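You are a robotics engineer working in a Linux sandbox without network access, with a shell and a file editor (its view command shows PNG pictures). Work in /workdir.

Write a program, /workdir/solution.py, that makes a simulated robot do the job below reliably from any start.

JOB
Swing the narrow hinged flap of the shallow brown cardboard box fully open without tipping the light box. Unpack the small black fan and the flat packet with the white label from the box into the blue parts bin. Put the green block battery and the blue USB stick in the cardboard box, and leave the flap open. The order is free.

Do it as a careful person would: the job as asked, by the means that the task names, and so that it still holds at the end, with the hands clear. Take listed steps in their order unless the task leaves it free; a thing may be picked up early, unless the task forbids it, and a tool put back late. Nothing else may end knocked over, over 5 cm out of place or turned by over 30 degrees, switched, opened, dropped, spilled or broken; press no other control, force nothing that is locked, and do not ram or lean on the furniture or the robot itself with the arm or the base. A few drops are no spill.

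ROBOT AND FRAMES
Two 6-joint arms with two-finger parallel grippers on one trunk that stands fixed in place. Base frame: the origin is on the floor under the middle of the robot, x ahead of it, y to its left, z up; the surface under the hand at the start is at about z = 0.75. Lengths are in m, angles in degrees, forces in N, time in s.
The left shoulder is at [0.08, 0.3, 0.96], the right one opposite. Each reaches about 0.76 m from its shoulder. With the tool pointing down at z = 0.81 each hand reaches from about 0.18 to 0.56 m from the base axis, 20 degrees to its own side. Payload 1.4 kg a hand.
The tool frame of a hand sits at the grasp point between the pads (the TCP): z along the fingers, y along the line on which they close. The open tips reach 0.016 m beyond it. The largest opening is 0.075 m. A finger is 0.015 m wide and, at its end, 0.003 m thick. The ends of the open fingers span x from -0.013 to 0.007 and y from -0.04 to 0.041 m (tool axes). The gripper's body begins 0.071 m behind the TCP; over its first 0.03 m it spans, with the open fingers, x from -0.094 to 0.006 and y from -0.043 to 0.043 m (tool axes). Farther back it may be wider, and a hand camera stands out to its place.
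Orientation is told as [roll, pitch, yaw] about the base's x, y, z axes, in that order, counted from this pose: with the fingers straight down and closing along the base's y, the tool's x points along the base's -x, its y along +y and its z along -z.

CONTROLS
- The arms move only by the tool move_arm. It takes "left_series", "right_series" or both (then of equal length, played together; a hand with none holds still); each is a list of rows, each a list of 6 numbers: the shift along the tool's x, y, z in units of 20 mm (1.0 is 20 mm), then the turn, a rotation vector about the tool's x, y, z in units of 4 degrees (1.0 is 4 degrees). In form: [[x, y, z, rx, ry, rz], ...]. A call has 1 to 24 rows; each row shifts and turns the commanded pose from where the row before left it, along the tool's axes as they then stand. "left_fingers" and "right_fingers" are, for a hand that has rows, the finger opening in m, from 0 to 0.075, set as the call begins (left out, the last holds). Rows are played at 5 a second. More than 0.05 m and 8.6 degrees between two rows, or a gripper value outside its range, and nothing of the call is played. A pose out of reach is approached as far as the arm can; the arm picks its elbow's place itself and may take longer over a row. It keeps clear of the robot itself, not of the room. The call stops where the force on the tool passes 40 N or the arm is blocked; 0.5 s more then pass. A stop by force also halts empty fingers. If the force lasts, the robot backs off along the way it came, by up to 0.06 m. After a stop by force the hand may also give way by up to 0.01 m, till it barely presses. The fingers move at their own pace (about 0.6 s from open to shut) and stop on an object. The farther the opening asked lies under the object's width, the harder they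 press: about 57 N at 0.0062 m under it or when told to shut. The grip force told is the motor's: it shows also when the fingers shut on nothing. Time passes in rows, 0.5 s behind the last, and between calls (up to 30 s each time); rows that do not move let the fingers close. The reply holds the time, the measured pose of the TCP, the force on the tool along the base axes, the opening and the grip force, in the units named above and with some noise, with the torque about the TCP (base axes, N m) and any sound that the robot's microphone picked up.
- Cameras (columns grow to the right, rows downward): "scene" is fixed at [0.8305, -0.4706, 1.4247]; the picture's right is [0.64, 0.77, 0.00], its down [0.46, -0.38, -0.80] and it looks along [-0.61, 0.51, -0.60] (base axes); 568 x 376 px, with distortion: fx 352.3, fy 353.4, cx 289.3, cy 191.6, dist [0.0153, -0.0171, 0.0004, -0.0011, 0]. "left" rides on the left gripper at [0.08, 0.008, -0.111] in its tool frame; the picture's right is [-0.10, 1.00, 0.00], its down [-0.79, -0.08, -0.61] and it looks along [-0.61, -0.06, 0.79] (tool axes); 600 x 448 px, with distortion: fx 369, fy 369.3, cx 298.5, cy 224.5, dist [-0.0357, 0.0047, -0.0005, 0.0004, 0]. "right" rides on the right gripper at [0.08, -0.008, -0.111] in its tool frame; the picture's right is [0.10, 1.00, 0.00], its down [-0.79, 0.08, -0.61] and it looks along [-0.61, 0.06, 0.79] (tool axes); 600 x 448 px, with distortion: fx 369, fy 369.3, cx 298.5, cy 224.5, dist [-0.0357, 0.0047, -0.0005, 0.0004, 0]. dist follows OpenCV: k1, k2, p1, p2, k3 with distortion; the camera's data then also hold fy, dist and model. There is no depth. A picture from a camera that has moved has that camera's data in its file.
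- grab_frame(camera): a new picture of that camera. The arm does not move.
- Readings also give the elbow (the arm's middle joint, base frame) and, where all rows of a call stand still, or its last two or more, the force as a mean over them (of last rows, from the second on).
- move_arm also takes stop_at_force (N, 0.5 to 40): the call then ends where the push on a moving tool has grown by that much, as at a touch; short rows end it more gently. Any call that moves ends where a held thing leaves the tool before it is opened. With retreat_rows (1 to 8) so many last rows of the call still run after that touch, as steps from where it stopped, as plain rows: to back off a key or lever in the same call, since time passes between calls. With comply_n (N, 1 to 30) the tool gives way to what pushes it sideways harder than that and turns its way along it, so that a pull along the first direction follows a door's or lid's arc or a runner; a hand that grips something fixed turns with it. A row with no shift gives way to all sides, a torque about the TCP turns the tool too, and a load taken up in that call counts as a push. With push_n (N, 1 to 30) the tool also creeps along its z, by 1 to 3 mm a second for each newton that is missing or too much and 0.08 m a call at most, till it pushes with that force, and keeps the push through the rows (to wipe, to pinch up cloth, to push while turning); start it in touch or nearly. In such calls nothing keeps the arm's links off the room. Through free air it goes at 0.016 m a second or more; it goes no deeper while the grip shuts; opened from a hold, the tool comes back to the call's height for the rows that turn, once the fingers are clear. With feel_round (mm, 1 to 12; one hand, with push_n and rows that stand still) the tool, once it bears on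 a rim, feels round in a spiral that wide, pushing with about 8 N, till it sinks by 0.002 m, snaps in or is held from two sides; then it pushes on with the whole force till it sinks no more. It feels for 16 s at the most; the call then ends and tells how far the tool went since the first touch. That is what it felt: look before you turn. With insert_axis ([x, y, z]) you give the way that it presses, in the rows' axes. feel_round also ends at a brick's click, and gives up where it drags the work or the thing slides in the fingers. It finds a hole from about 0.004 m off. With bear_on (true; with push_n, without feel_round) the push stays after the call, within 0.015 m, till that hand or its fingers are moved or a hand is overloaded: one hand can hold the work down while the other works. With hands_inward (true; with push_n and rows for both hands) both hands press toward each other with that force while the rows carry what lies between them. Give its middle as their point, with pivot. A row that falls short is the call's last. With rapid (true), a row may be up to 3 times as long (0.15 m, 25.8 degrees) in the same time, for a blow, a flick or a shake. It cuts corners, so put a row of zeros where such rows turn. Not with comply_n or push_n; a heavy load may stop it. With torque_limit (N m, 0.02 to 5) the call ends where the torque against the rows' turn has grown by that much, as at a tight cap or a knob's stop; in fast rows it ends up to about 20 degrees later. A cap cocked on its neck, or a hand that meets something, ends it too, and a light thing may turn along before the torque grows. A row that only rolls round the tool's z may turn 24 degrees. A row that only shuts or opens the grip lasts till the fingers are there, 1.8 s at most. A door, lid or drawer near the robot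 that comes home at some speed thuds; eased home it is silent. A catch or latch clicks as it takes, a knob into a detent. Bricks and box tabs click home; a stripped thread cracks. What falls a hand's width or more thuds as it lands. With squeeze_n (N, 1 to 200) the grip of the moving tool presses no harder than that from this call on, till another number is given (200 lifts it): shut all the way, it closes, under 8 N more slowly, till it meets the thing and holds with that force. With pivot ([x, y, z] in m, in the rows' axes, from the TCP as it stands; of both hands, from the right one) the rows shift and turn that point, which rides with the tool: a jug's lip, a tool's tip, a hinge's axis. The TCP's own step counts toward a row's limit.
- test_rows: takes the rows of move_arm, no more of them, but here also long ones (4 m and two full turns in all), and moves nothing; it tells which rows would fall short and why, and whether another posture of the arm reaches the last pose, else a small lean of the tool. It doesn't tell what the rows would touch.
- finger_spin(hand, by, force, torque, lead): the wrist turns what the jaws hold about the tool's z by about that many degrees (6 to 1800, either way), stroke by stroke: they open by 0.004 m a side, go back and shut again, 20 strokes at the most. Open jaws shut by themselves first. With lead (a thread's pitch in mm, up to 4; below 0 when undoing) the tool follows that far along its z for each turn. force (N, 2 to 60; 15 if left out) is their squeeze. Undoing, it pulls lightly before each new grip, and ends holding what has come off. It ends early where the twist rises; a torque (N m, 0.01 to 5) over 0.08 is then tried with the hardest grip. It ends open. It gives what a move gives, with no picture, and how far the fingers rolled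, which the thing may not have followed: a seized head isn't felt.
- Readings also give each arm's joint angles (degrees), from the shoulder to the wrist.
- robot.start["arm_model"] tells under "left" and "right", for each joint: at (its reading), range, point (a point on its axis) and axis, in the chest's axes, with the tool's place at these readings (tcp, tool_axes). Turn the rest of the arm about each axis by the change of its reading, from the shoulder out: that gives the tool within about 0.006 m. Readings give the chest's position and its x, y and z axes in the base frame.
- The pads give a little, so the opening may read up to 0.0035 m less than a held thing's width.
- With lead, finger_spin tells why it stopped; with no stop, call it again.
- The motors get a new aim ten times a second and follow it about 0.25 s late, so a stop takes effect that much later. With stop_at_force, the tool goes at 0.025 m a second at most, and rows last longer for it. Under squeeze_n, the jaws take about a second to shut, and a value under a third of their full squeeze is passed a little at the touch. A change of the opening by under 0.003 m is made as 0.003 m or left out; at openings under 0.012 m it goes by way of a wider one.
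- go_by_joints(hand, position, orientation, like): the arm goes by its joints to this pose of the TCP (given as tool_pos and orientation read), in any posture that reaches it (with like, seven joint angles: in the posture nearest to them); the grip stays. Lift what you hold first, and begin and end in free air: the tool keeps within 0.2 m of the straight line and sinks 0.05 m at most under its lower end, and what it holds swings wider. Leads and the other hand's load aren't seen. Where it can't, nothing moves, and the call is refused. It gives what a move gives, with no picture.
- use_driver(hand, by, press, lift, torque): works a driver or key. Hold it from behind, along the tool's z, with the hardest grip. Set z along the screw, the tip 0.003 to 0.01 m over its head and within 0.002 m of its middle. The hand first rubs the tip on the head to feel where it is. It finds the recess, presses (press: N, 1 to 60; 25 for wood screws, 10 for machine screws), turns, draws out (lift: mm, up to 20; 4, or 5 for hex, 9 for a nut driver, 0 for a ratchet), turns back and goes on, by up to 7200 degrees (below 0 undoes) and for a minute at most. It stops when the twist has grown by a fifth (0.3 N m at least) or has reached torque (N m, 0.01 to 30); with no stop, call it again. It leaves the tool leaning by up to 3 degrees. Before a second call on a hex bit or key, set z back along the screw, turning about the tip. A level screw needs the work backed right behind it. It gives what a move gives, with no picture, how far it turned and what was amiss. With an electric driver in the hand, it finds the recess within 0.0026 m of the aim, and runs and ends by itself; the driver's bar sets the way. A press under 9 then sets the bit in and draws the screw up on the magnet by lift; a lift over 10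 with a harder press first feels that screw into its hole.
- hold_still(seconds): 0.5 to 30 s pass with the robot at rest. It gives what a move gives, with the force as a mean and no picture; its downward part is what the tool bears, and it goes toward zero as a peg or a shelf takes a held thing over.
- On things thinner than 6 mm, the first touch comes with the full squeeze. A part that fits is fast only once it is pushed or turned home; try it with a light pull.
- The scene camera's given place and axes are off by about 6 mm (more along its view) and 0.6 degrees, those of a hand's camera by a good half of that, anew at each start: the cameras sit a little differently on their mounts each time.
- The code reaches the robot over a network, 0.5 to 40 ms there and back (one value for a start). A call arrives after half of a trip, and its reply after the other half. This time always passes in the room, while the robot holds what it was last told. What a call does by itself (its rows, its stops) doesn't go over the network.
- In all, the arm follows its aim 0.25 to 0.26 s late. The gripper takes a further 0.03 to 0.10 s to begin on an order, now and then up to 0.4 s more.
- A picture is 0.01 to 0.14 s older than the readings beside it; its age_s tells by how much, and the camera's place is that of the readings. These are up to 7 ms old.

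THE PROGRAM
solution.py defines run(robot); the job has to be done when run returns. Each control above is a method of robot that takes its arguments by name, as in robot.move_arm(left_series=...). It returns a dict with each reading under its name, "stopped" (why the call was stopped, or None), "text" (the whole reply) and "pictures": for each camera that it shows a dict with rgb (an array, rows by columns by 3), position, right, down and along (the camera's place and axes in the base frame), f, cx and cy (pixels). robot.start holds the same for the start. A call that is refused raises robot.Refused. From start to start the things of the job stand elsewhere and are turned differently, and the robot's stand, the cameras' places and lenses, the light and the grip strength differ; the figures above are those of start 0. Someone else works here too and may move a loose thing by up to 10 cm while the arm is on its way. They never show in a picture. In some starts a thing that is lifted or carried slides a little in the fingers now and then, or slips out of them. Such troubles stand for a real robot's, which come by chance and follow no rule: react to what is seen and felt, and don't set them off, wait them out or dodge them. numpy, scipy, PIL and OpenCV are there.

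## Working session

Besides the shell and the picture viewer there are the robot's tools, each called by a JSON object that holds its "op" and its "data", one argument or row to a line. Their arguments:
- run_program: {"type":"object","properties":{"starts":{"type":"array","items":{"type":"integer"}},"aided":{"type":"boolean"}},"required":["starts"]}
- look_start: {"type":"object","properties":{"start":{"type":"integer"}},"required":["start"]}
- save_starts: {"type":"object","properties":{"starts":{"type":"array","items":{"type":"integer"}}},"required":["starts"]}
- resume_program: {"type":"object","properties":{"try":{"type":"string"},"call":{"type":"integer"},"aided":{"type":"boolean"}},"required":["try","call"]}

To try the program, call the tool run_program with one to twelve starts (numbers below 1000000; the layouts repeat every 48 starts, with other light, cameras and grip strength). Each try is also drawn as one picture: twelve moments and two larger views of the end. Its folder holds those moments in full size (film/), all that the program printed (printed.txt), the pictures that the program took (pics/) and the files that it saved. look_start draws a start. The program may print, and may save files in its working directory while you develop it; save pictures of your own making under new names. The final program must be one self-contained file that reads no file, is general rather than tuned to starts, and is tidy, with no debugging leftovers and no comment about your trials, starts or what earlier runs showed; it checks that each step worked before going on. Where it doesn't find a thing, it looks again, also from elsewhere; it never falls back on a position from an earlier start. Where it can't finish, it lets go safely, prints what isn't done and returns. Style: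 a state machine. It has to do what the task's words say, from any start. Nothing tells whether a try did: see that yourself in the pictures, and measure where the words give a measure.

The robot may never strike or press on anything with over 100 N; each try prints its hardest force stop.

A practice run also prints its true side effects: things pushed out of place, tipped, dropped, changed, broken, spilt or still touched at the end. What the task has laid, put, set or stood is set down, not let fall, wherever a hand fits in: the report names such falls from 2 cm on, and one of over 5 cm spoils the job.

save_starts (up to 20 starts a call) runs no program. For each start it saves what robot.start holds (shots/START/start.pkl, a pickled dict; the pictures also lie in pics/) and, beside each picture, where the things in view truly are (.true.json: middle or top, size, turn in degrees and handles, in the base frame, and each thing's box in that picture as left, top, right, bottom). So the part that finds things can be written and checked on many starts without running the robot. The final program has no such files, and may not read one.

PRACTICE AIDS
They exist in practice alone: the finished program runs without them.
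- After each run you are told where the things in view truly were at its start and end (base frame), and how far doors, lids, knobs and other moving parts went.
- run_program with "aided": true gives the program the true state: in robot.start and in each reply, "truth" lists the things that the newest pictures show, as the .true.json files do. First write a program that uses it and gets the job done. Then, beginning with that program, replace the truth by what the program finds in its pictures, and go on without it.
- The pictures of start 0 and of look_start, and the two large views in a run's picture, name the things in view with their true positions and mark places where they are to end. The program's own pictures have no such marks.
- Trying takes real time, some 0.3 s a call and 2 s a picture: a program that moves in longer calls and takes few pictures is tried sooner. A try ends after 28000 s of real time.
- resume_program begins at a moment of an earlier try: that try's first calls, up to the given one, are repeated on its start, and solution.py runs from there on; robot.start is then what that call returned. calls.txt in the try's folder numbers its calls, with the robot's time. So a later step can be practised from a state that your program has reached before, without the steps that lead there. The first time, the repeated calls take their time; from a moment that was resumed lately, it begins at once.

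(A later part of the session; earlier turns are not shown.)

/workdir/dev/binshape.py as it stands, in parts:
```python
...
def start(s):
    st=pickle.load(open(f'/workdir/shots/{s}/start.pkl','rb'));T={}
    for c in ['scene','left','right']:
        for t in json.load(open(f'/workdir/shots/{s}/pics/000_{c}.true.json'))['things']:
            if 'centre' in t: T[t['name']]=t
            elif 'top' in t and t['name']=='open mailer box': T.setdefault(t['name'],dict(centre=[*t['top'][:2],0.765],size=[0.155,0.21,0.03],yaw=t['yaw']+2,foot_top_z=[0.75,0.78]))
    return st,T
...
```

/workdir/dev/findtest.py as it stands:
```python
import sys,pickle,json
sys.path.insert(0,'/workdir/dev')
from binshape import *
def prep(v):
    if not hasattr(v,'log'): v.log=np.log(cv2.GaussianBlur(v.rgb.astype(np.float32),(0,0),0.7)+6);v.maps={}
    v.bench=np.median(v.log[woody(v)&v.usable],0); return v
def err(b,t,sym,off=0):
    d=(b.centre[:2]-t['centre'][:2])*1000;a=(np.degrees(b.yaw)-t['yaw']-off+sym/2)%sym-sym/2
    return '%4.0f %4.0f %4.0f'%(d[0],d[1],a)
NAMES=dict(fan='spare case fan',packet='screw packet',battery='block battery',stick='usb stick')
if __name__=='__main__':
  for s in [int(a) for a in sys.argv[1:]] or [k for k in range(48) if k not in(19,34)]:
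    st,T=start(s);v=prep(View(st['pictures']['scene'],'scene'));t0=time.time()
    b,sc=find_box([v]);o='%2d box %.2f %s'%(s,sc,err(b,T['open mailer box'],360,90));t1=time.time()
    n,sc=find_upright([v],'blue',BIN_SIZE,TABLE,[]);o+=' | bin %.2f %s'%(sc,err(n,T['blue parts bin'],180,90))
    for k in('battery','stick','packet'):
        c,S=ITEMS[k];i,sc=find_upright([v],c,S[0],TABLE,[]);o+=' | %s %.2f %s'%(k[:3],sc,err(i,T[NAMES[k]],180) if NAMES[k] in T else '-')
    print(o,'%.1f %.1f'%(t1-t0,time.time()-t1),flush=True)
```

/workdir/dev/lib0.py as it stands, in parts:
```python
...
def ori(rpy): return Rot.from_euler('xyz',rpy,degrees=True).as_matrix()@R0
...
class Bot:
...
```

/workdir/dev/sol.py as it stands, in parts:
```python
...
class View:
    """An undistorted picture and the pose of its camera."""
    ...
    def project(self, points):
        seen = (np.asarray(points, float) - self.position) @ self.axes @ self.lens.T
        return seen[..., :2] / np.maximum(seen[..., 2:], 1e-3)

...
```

View /workdir/v/m1.png

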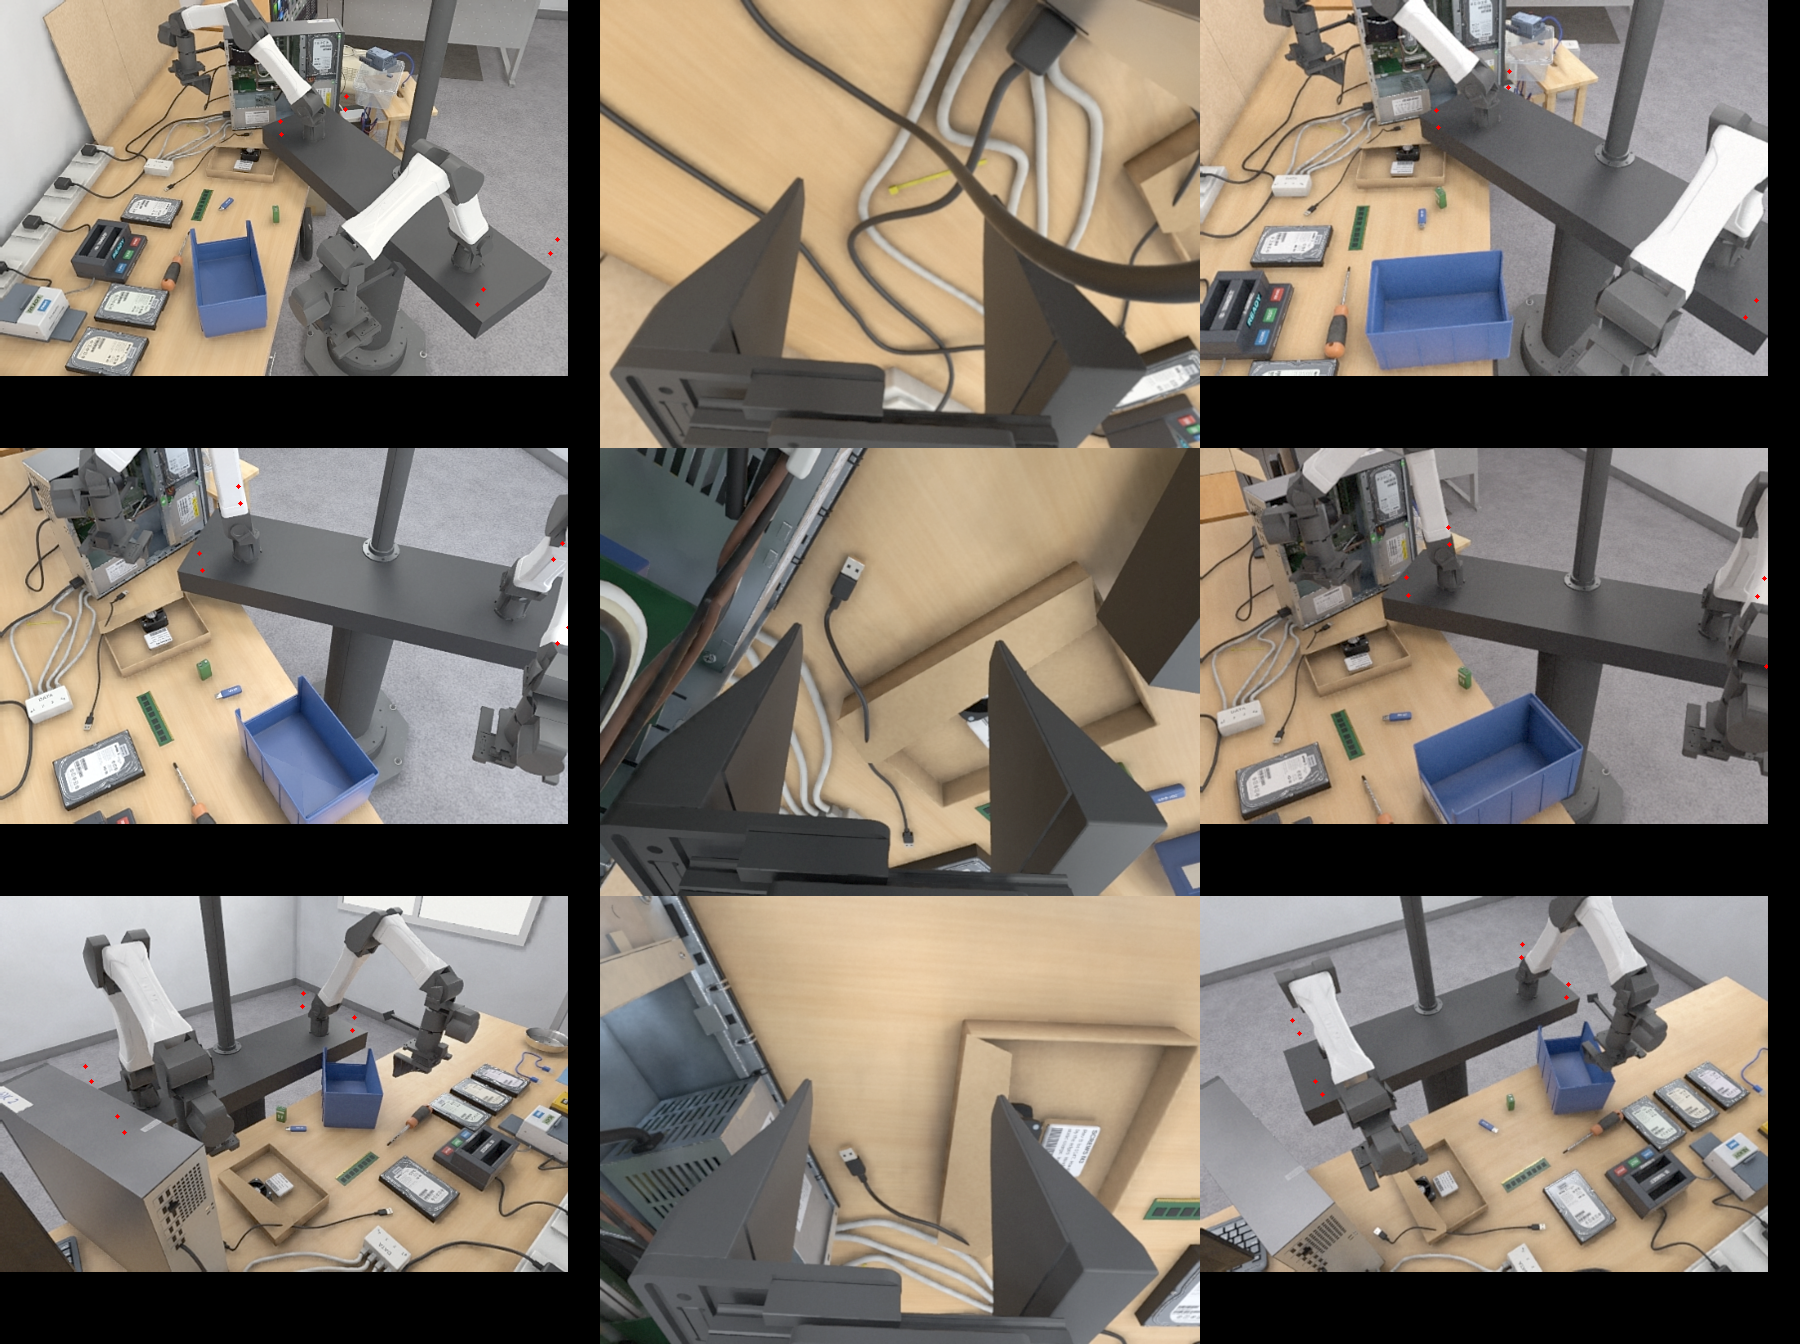

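```bash
cd /workdir && export OMP_NUM_THREADS=1 && cat > /tmp/t.py <<'E'
import sys
sys.path.insert(0,'/workdir/dev')
from findtest import *
obs={3:[('f',1,'t',475,315),('b',1,'t',551,271),('f',1,'u',476,337)],6:[('f',-1,'t',179,121),('f',-1,'u',181,141)],31:[('f',-1,'t',106,208),('f',-1,'u',109,228),('b',-1,'t',83,155),('f',1,'t',379,101),('f',1,'u',378,117)],21:[('f',-1,'t',184,149),('f',-1,'u',186,172)]}
V={s:View(start(s)[0]['pictures']['scene'],'scene') for s in obs}
def res(p): return np.concatenate([V[s].project([p[0] if a=='f' else p[1],p[2]*b,p[3] if c=='t' else p[4]])-[u,w] for s in obs for a,b,c,u,w in obs[s]])
r=optimize.least_squares(res,[0.13,-0.1,0.39,0.88,0.84]);print((r.x*1000).round(),r.fun)
E
python /tmp/t.py
```

```text
[168. -62. 430. 868. 803.] [ 7.64  4.84 -1.44  0.44 -0.91  0.42 -0.91  2.36  1.83  2.64  0.77  2.38  7.33 -2.95  3.82 -3.37  4.95 -2.22  2.05 -2.08  0.08 -2.77  1.67 -2.93]
```

```bash
cd /workdir && cat > solution.py <<'E'
import sys; sys.path.insert(0,'/workdir/dev')
from lib0 import *
def run(robot):
    b=Bot(robot)
    def test(path):
        rows=[];p,R=b.cmd['right']
        for p1,R1 in path:
            p1=np.array(p1,float);rows.append([float(x) for x in np.r_[R.T@(p1-p)/0.02,np.degrees(Rot.from_matrix(R.T@R1).as_rotvec())/4]]);p,R=p1,R1
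        return robot.test_rows(right_series=rows)
    for y,z,yaw in((-0.1,0.80,0),(-0.1,0.80,90),(-0.1,0.78,45),(-0.42,0.78,47),(-0.42,0.78,-133),(-0.441,0.78,47)):
        R=ori([0,0,yaw])
        r=test([([0.35,y,0.9],R),([0.3,y,z],R)]+[([0.3-0.008*k,y,z],R) for k in range(1,22)])
        print(y,z,yaw,r['text'][:420])
    print(r.keys())
E
```

```text
(no output)
```

{"op": "run_program", "data": {
  "starts": [0],
  "aided": true
}}

```text
start 0: the program ran to its end; ended at 0 s after 6 calls; force stops 0; side effects: none; picture: runs/008_start0/film.png
truly, at the start (base frame, m): mailer flap middle [0.43, -0.233, 0.784], turned to 190.0 degrees (shut 190.0, open 0.0); spare case fan middle [0.406, -0.217, 0.766], turned -88.0 degrees; blue parts bin middle [0.298, 0.196, 0.812], turned -133.0 degrees; screw packet middle [0.415, -0.155, 0.76], turned 0.0 degrees; block battery middle [0.235, -0.005, 0.774], turned 28.0 degrees; open mailer box top [0.415, -0.175, 0.754], turned -90.0 degrees; usb stick middle [0.292, 0.001, 0.754], turned -129.0 degrees; cross screwdriver middle [0.485, 0.245, 0.765], turned -86.0 degrees; open desktop computer middle [0.357, -0.448, 0.919], turned -161.0 degrees; usb plug middle [0.444, -0.333, 0.754], turned -155.0 degrees; open mailer box middle [0.415, -0.175, 0.765], turned -88.0 degrees; hard drive middle [0.542, 0.405, 0.76], turned -89.0 degrees; dock clone button middle [0.609, 0.315, 0.777], slid to -0.0 (shut 0.0, open 0.002); dock test button middle [0.609, 0.27, 0.777], slid to -0.0 (shut 0.0, open 0.002); dock erase button middle [0.609, 0.225, 0.777], slid to -0.0 (shut 0.0, open 0.002); usb lead middle [0.53, -0.188, 0.768]
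truly, at the end (base frame, m): mailer flap middle [0.43, -0.233, 0.784], turned to 190.0 degrees (shut 190.0, open 0.0); spare case fan middle [0.406, -0.217, 0.766], turned -88.0 degrees; blue parts bin middle [0.298, 0.196, 0.812], turned -133.0 degrees; screw packet middle [0.415, -0.155, 0.76], turned 0.0 degrees; block battery middle [0.235, -0.005, 0.774], turned 28.0 degrees; open mailer box top [0.415, -0.175, 0.754], turned -90.0 degrees; usb stick middle [0.292, 0.001, 0.754], turned -129.0 degrees; cross screwdriver middle [0.485, 0.245, 0.765], turned -86.0 degrees; open desktop computer middle [0.357, -0.448, 0.919], turned -161.0 degrees; usb plug middle [0.444, -0.333, 0.754], turned -155.0 degrees; open mailer box middle [0.415, -0.175, 0.765], turned -88.0 degrees; hard drive middle [0.542, 0.405, 0.76], turned -89.0 degrees; dock clone button middle [0.609, 0.315, 0.777], slid to -0.0 (shut 0.0, open 0.002); dock test button middle [0.609, 0.27, 0.777], slid to -0.0 (shut 0.0, open 0.002); dock erase button middle [0.609, 0.225, 0.777], slid to -0.0 (shut 0.0, open 0.002); usb lead middle [0.53, -0.188, 0.768]
truly, parts that move: mailer flap turns from 190 (shut) to 0 (open) degrees: 190 at the start, 190 to 190 on the way, 190 at the end; dock clone button slides from 0 (shut) to 2 (open) mm: -0 at the start, -0 to -0 on the way, -0 at the end; dock test button slides from 0 (shut) to 2 (open) mm: -0 at the start, -0 to -0 on the way, -0 at the end; dock erase button slides from 0 (shut) to 2 (open) mm: -0 at the start, -0 to -0 on the way, -0 at the end
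-0.1 0.8 0 right hand would fall short: row 19, 20, 21, 22, 23 (row 19: the arm would meet the robot's body; short by 0.007 m and 0.0 degrees; no clear posture reaches the last pose from here)
-0.1 0.8 90 right hand would fall short: row 12, 13, 14, 15, 16, 17, 18, 19, 20, 21, 22, 23 (row 12: the arm would meet the robot's body; short by 0.007 m and 0.0 degrees; no clear posture reaches the last pose from here)
-0.1 0.78 45 right hand would fall short: row 14, 15, 16, 17, 18, 19, 20, 21, 22, 23 (row 14: the arm would meet the robot's body; short by 0.011 m and 0.0 degrees; no clear posture reaches the last pose from here)
-0.42 0.78 47 right hand would fall short: row 13, 14, 15, 16, 17, 18, 19, 20, 21, 22, 23 (row 13: the arm would meet the robot's body; short by 0.003 m and 0.0 degrees; no clear posture reaches the last pose from here)
-0.42 0.78 -133 right hand would fall short: row 8, 9, 10, 11, 12, 13, 14, 15, 16, 17, 18, 19, 20, 21, 22, 23 (row 8: the arm would meet the robot's body; short by 0.01 m and 0.0 degrees; no clear posture reaches the last pose from here)
-0.441 0.78 47 right hand would fall short: row 13, 14, 15, 16, 17, 18, 19, 20, 21, 22, 23 (row 13: the arm would meet the robot's body; short by 0.003 m and 0.0 degrees; no clear posture reaches the last pose from here)
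dict_keys(['stopped', 'text', 'right hand would fall short', 'truth', 'pictures'])
```

```bash
cd /workdir && python - <<'E'
s=open('solution.py').read()
s=s[:s.index("    for y,z,yaw in")]+'''    def scan(name,a,d,yaw,pre):
        R=ori([0,0,yaw]);a=np.array(a,float);d=np.array(d,float)
        r=test([(pre,R)]+[(a+d*k,R) for k in range(23)]);t=r['text']
        if '(row' in t:
            k=int(t.split('(row ')[1].split(':')[0]);print(name,(a+d*(k-2)).round(4),t.split('(row ')[1][:80])
        else: print(name,t[:100])
    scan('top',[0.13,-0.08,0.93],[0,0,-0.003],0,[0.25,-0.1,0.95])
    scan('top',[0.13,-0.08,0.93],[0,0,-0.003],90,[0.25,-0.1,0.95])
    scan('end',[0.10,-0.55,0.82],[0,0.003,0],0,[0.3,-0.6,0.9])
    scan('end',[0.10,-0.49,0.82],[0,0.003,0],-90,[0.3,-0.6,0.9])
    scan('front',[0.2,-0.1,0.80],[-0.002,0,0],0,[0.3,-0.1,0.9])
    scan('front',[0.2,-0.1,0.77],[-0.002,0,0],0,[0.3,-0.1,0.9])
    scan('front',[0.25,-0.1,0.80],[-0.002,0,0],90,[0.3,-0.1,0.9])
    scan('front',[0.25,-0.1,0.77],[-0.002,0,0],90,[0.3,-0.1,0.9])
    scan('base',[0.33,-0.3,0.80],[-0.006,0,0],0,[0.35,-0.3,0.9])
    scan('base',[0.33,-0.3,0.90],[-0.006,0,0],0,[0.35,-0.3,0.9])
    scan('base',[0.33,-0.3,0.80],[-0.006,0,0],45,[0.35,-0.3,0.9])
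    scan('pole',[0.3,-0.02,0.95],[-0.009,0,0],0,[0.35,-0.1,0.95])
    scan('other',[0.4,0.0,0.9],[0,0.008,0],90,[0.35,-0.1,0.9])
'''
open('solution.py','w').write(s)
E
```

```text
(no output)
```

{"op": "run_program", "data": {
  "starts": [0],
  "aided": true
}}

```text
start 0: the program ran to its end; ended at 1 s after 13 calls; force stops 0; side effects: none; picture: runs/009_start0/film.png
truly, at the start (base frame, m): mailer flap middle [0.43, -0.233, 0.784], turned to 190.0 degrees (shut 190.0, open 0.0); spare case fan middle [0.406, -0.217, 0.766], turned -88.0 degrees; blue parts bin middle [0.298, 0.196, 0.812], turned -133.0 degrees; screw packet middle [0.415, -0.155, 0.76], turned 0.0 degrees; block battery middle [0.235, -0.005, 0.774], turned 28.0 degrees; open mailer box top [0.415, -0.175, 0.754], turned -90.0 degrees; usb stick middle [0.292, 0.001, 0.754], turned -129.0 degrees; cross screwdriver middle [0.485, 0.245, 0.765], turned -86.0 degrees; open desktop computer middle [0.357, -0.448, 0.919], turned -161.0 degrees; usb plug middle [0.444, -0.333, 0.754], turned -155.0 degrees; open mailer box middle [0.415, -0.175, 0.765], turned -88.0 degrees; hard drive middle [0.542, 0.405, 0.76], turned -89.0 degrees; dock clone button middle [0.609, 0.315, 0.777], slid to -0.0 (shut 0.0, open 0.002); dock test button middle [0.609, 0.27, 0.777], slid to -0.0 (shut 0.0, open 0.002); dock erase button middle [0.609, 0.225, 0.777], slid to -0.0 (shut 0.0, open 0.002); usb lead middle [0.53, -0.188, 0.768]
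truly, at the end (base frame, m): mailer flap middle [0.43, -0.233, 0.784], turned to 190.0 degrees (shut 190.0, open 0.0); spare case fan middle [0.406, -0.217, 0.766], turned -88.0 degrees; blue parts bin middle [0.298, 0.196, 0.812], turned -133.0 degrees; screw packet middle [0.415, -0.155, 0.76], turned 0.0 degrees; block battery middle [0.235, -0.005, 0.774], turned 28.0 degrees; open mailer box top [0.415, -0.175, 0.754], turned -90.0 degrees; usb stick middle [0.292, 0.001, 0.754], turned -129.0 degrees; cross screwdriver middle [0.485, 0.245, 0.765], turned -86.0 degrees; open desktop computer middle [0.357, -0.448, 0.919], turned -161.0 degrees; usb plug middle [0.444, -0.333, 0.754], turned -155.0 degrees; open mailer box middle [0.415, -0.175, 0.765], turned -88.0 degrees; hard drive middle [0.542, 0.405, 0.76], turned -89.0 degrees; dock clone button middle [0.609, 0.315, 0.777], slid to -0.0 (shut 0.0, open 0.002); dock test button middle [0.609, 0.27, 0.777], slid to -0.0 (shut 0.0, open 0.002); dock erase button middle [0.609, 0.225, 0.777], slid to -0.0 (shut 0.0, open 0.002); usb lead middle [0.53, -0.188, 0.768]
truly, parts that move: mailer flap turns from 190 (shut) to 0 (open) degrees: 190 at the start, 190 to 190 on the way, 190 at the end; dock clone button slides from 0 (shut) to 2 (open) mm: -0 at the start, -0 to -0 on the way, -0 at the end; dock test button slides from 0 (shut) to 2 (open) mm: -0 at the start, -0 to -0 on the way, -0 at the end; dock erase button slides from 0 (shut) to 2 (open) mm: -0 at the start, -0 to -0 on the way, -0 at the end
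top [ 0.13 -0.08  0.87] 22: the arm would meet the robot's body; short by 0.006 m and 0.0 degrees; no cl
top [ 0.13  -0.08   0.873] 21: the arm would meet the robot's body; short by 0.003 m and 0.0 degrees; no cl
end [ 0.1   -0.484  0.82 ] 24: the arm would meet the robot's body; short by 0.006 m and 0.0 degrees; no cl
end [ 0.1   -0.457  0.82 ] 13: the arm would meet the robot's body; short by 0.005 m and 0.0 degrees; no cl
front [ 0.166 -0.1    0.8  ] 19: the arm would meet the robot's body; short by 0.005 m and 0.0 degrees; no cl
front [ 0.166 -0.1    0.77 ] 19: the arm would meet the robot's body; short by 0.005 m and 0.0 degrees; no cl
front [ 0.222 -0.1    0.8  ] 16: the arm would meet the robot's body; short by 0.005 m and 0.0 degrees; no cl
front [ 0.222 -0.1    0.77 ] 16: the arm would meet the robot's body; short by 0.005 m and 0.0 degrees; no cl
base [ 0.21 -0.3   0.8 ] 22: the arm would meet the robot's body; short by 0.007 m and 0.0 degrees; no cl
base [ 0.204 -0.3    0.9  ] 23: the arm would meet the robot's body; short by 0.006 m and 0.0 degrees; no cl
base [ 0.204 -0.3    0.8  ] 23: the arm would meet the robot's body; short by 0.008 m and 0.0 degrees; no cl
pole every row is in reach
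other [0.4   0.032 0.9  ] 6: joint 4 at its end (1 is at the shoulder); short by 0.01 m and 0.0 degrees; n
```

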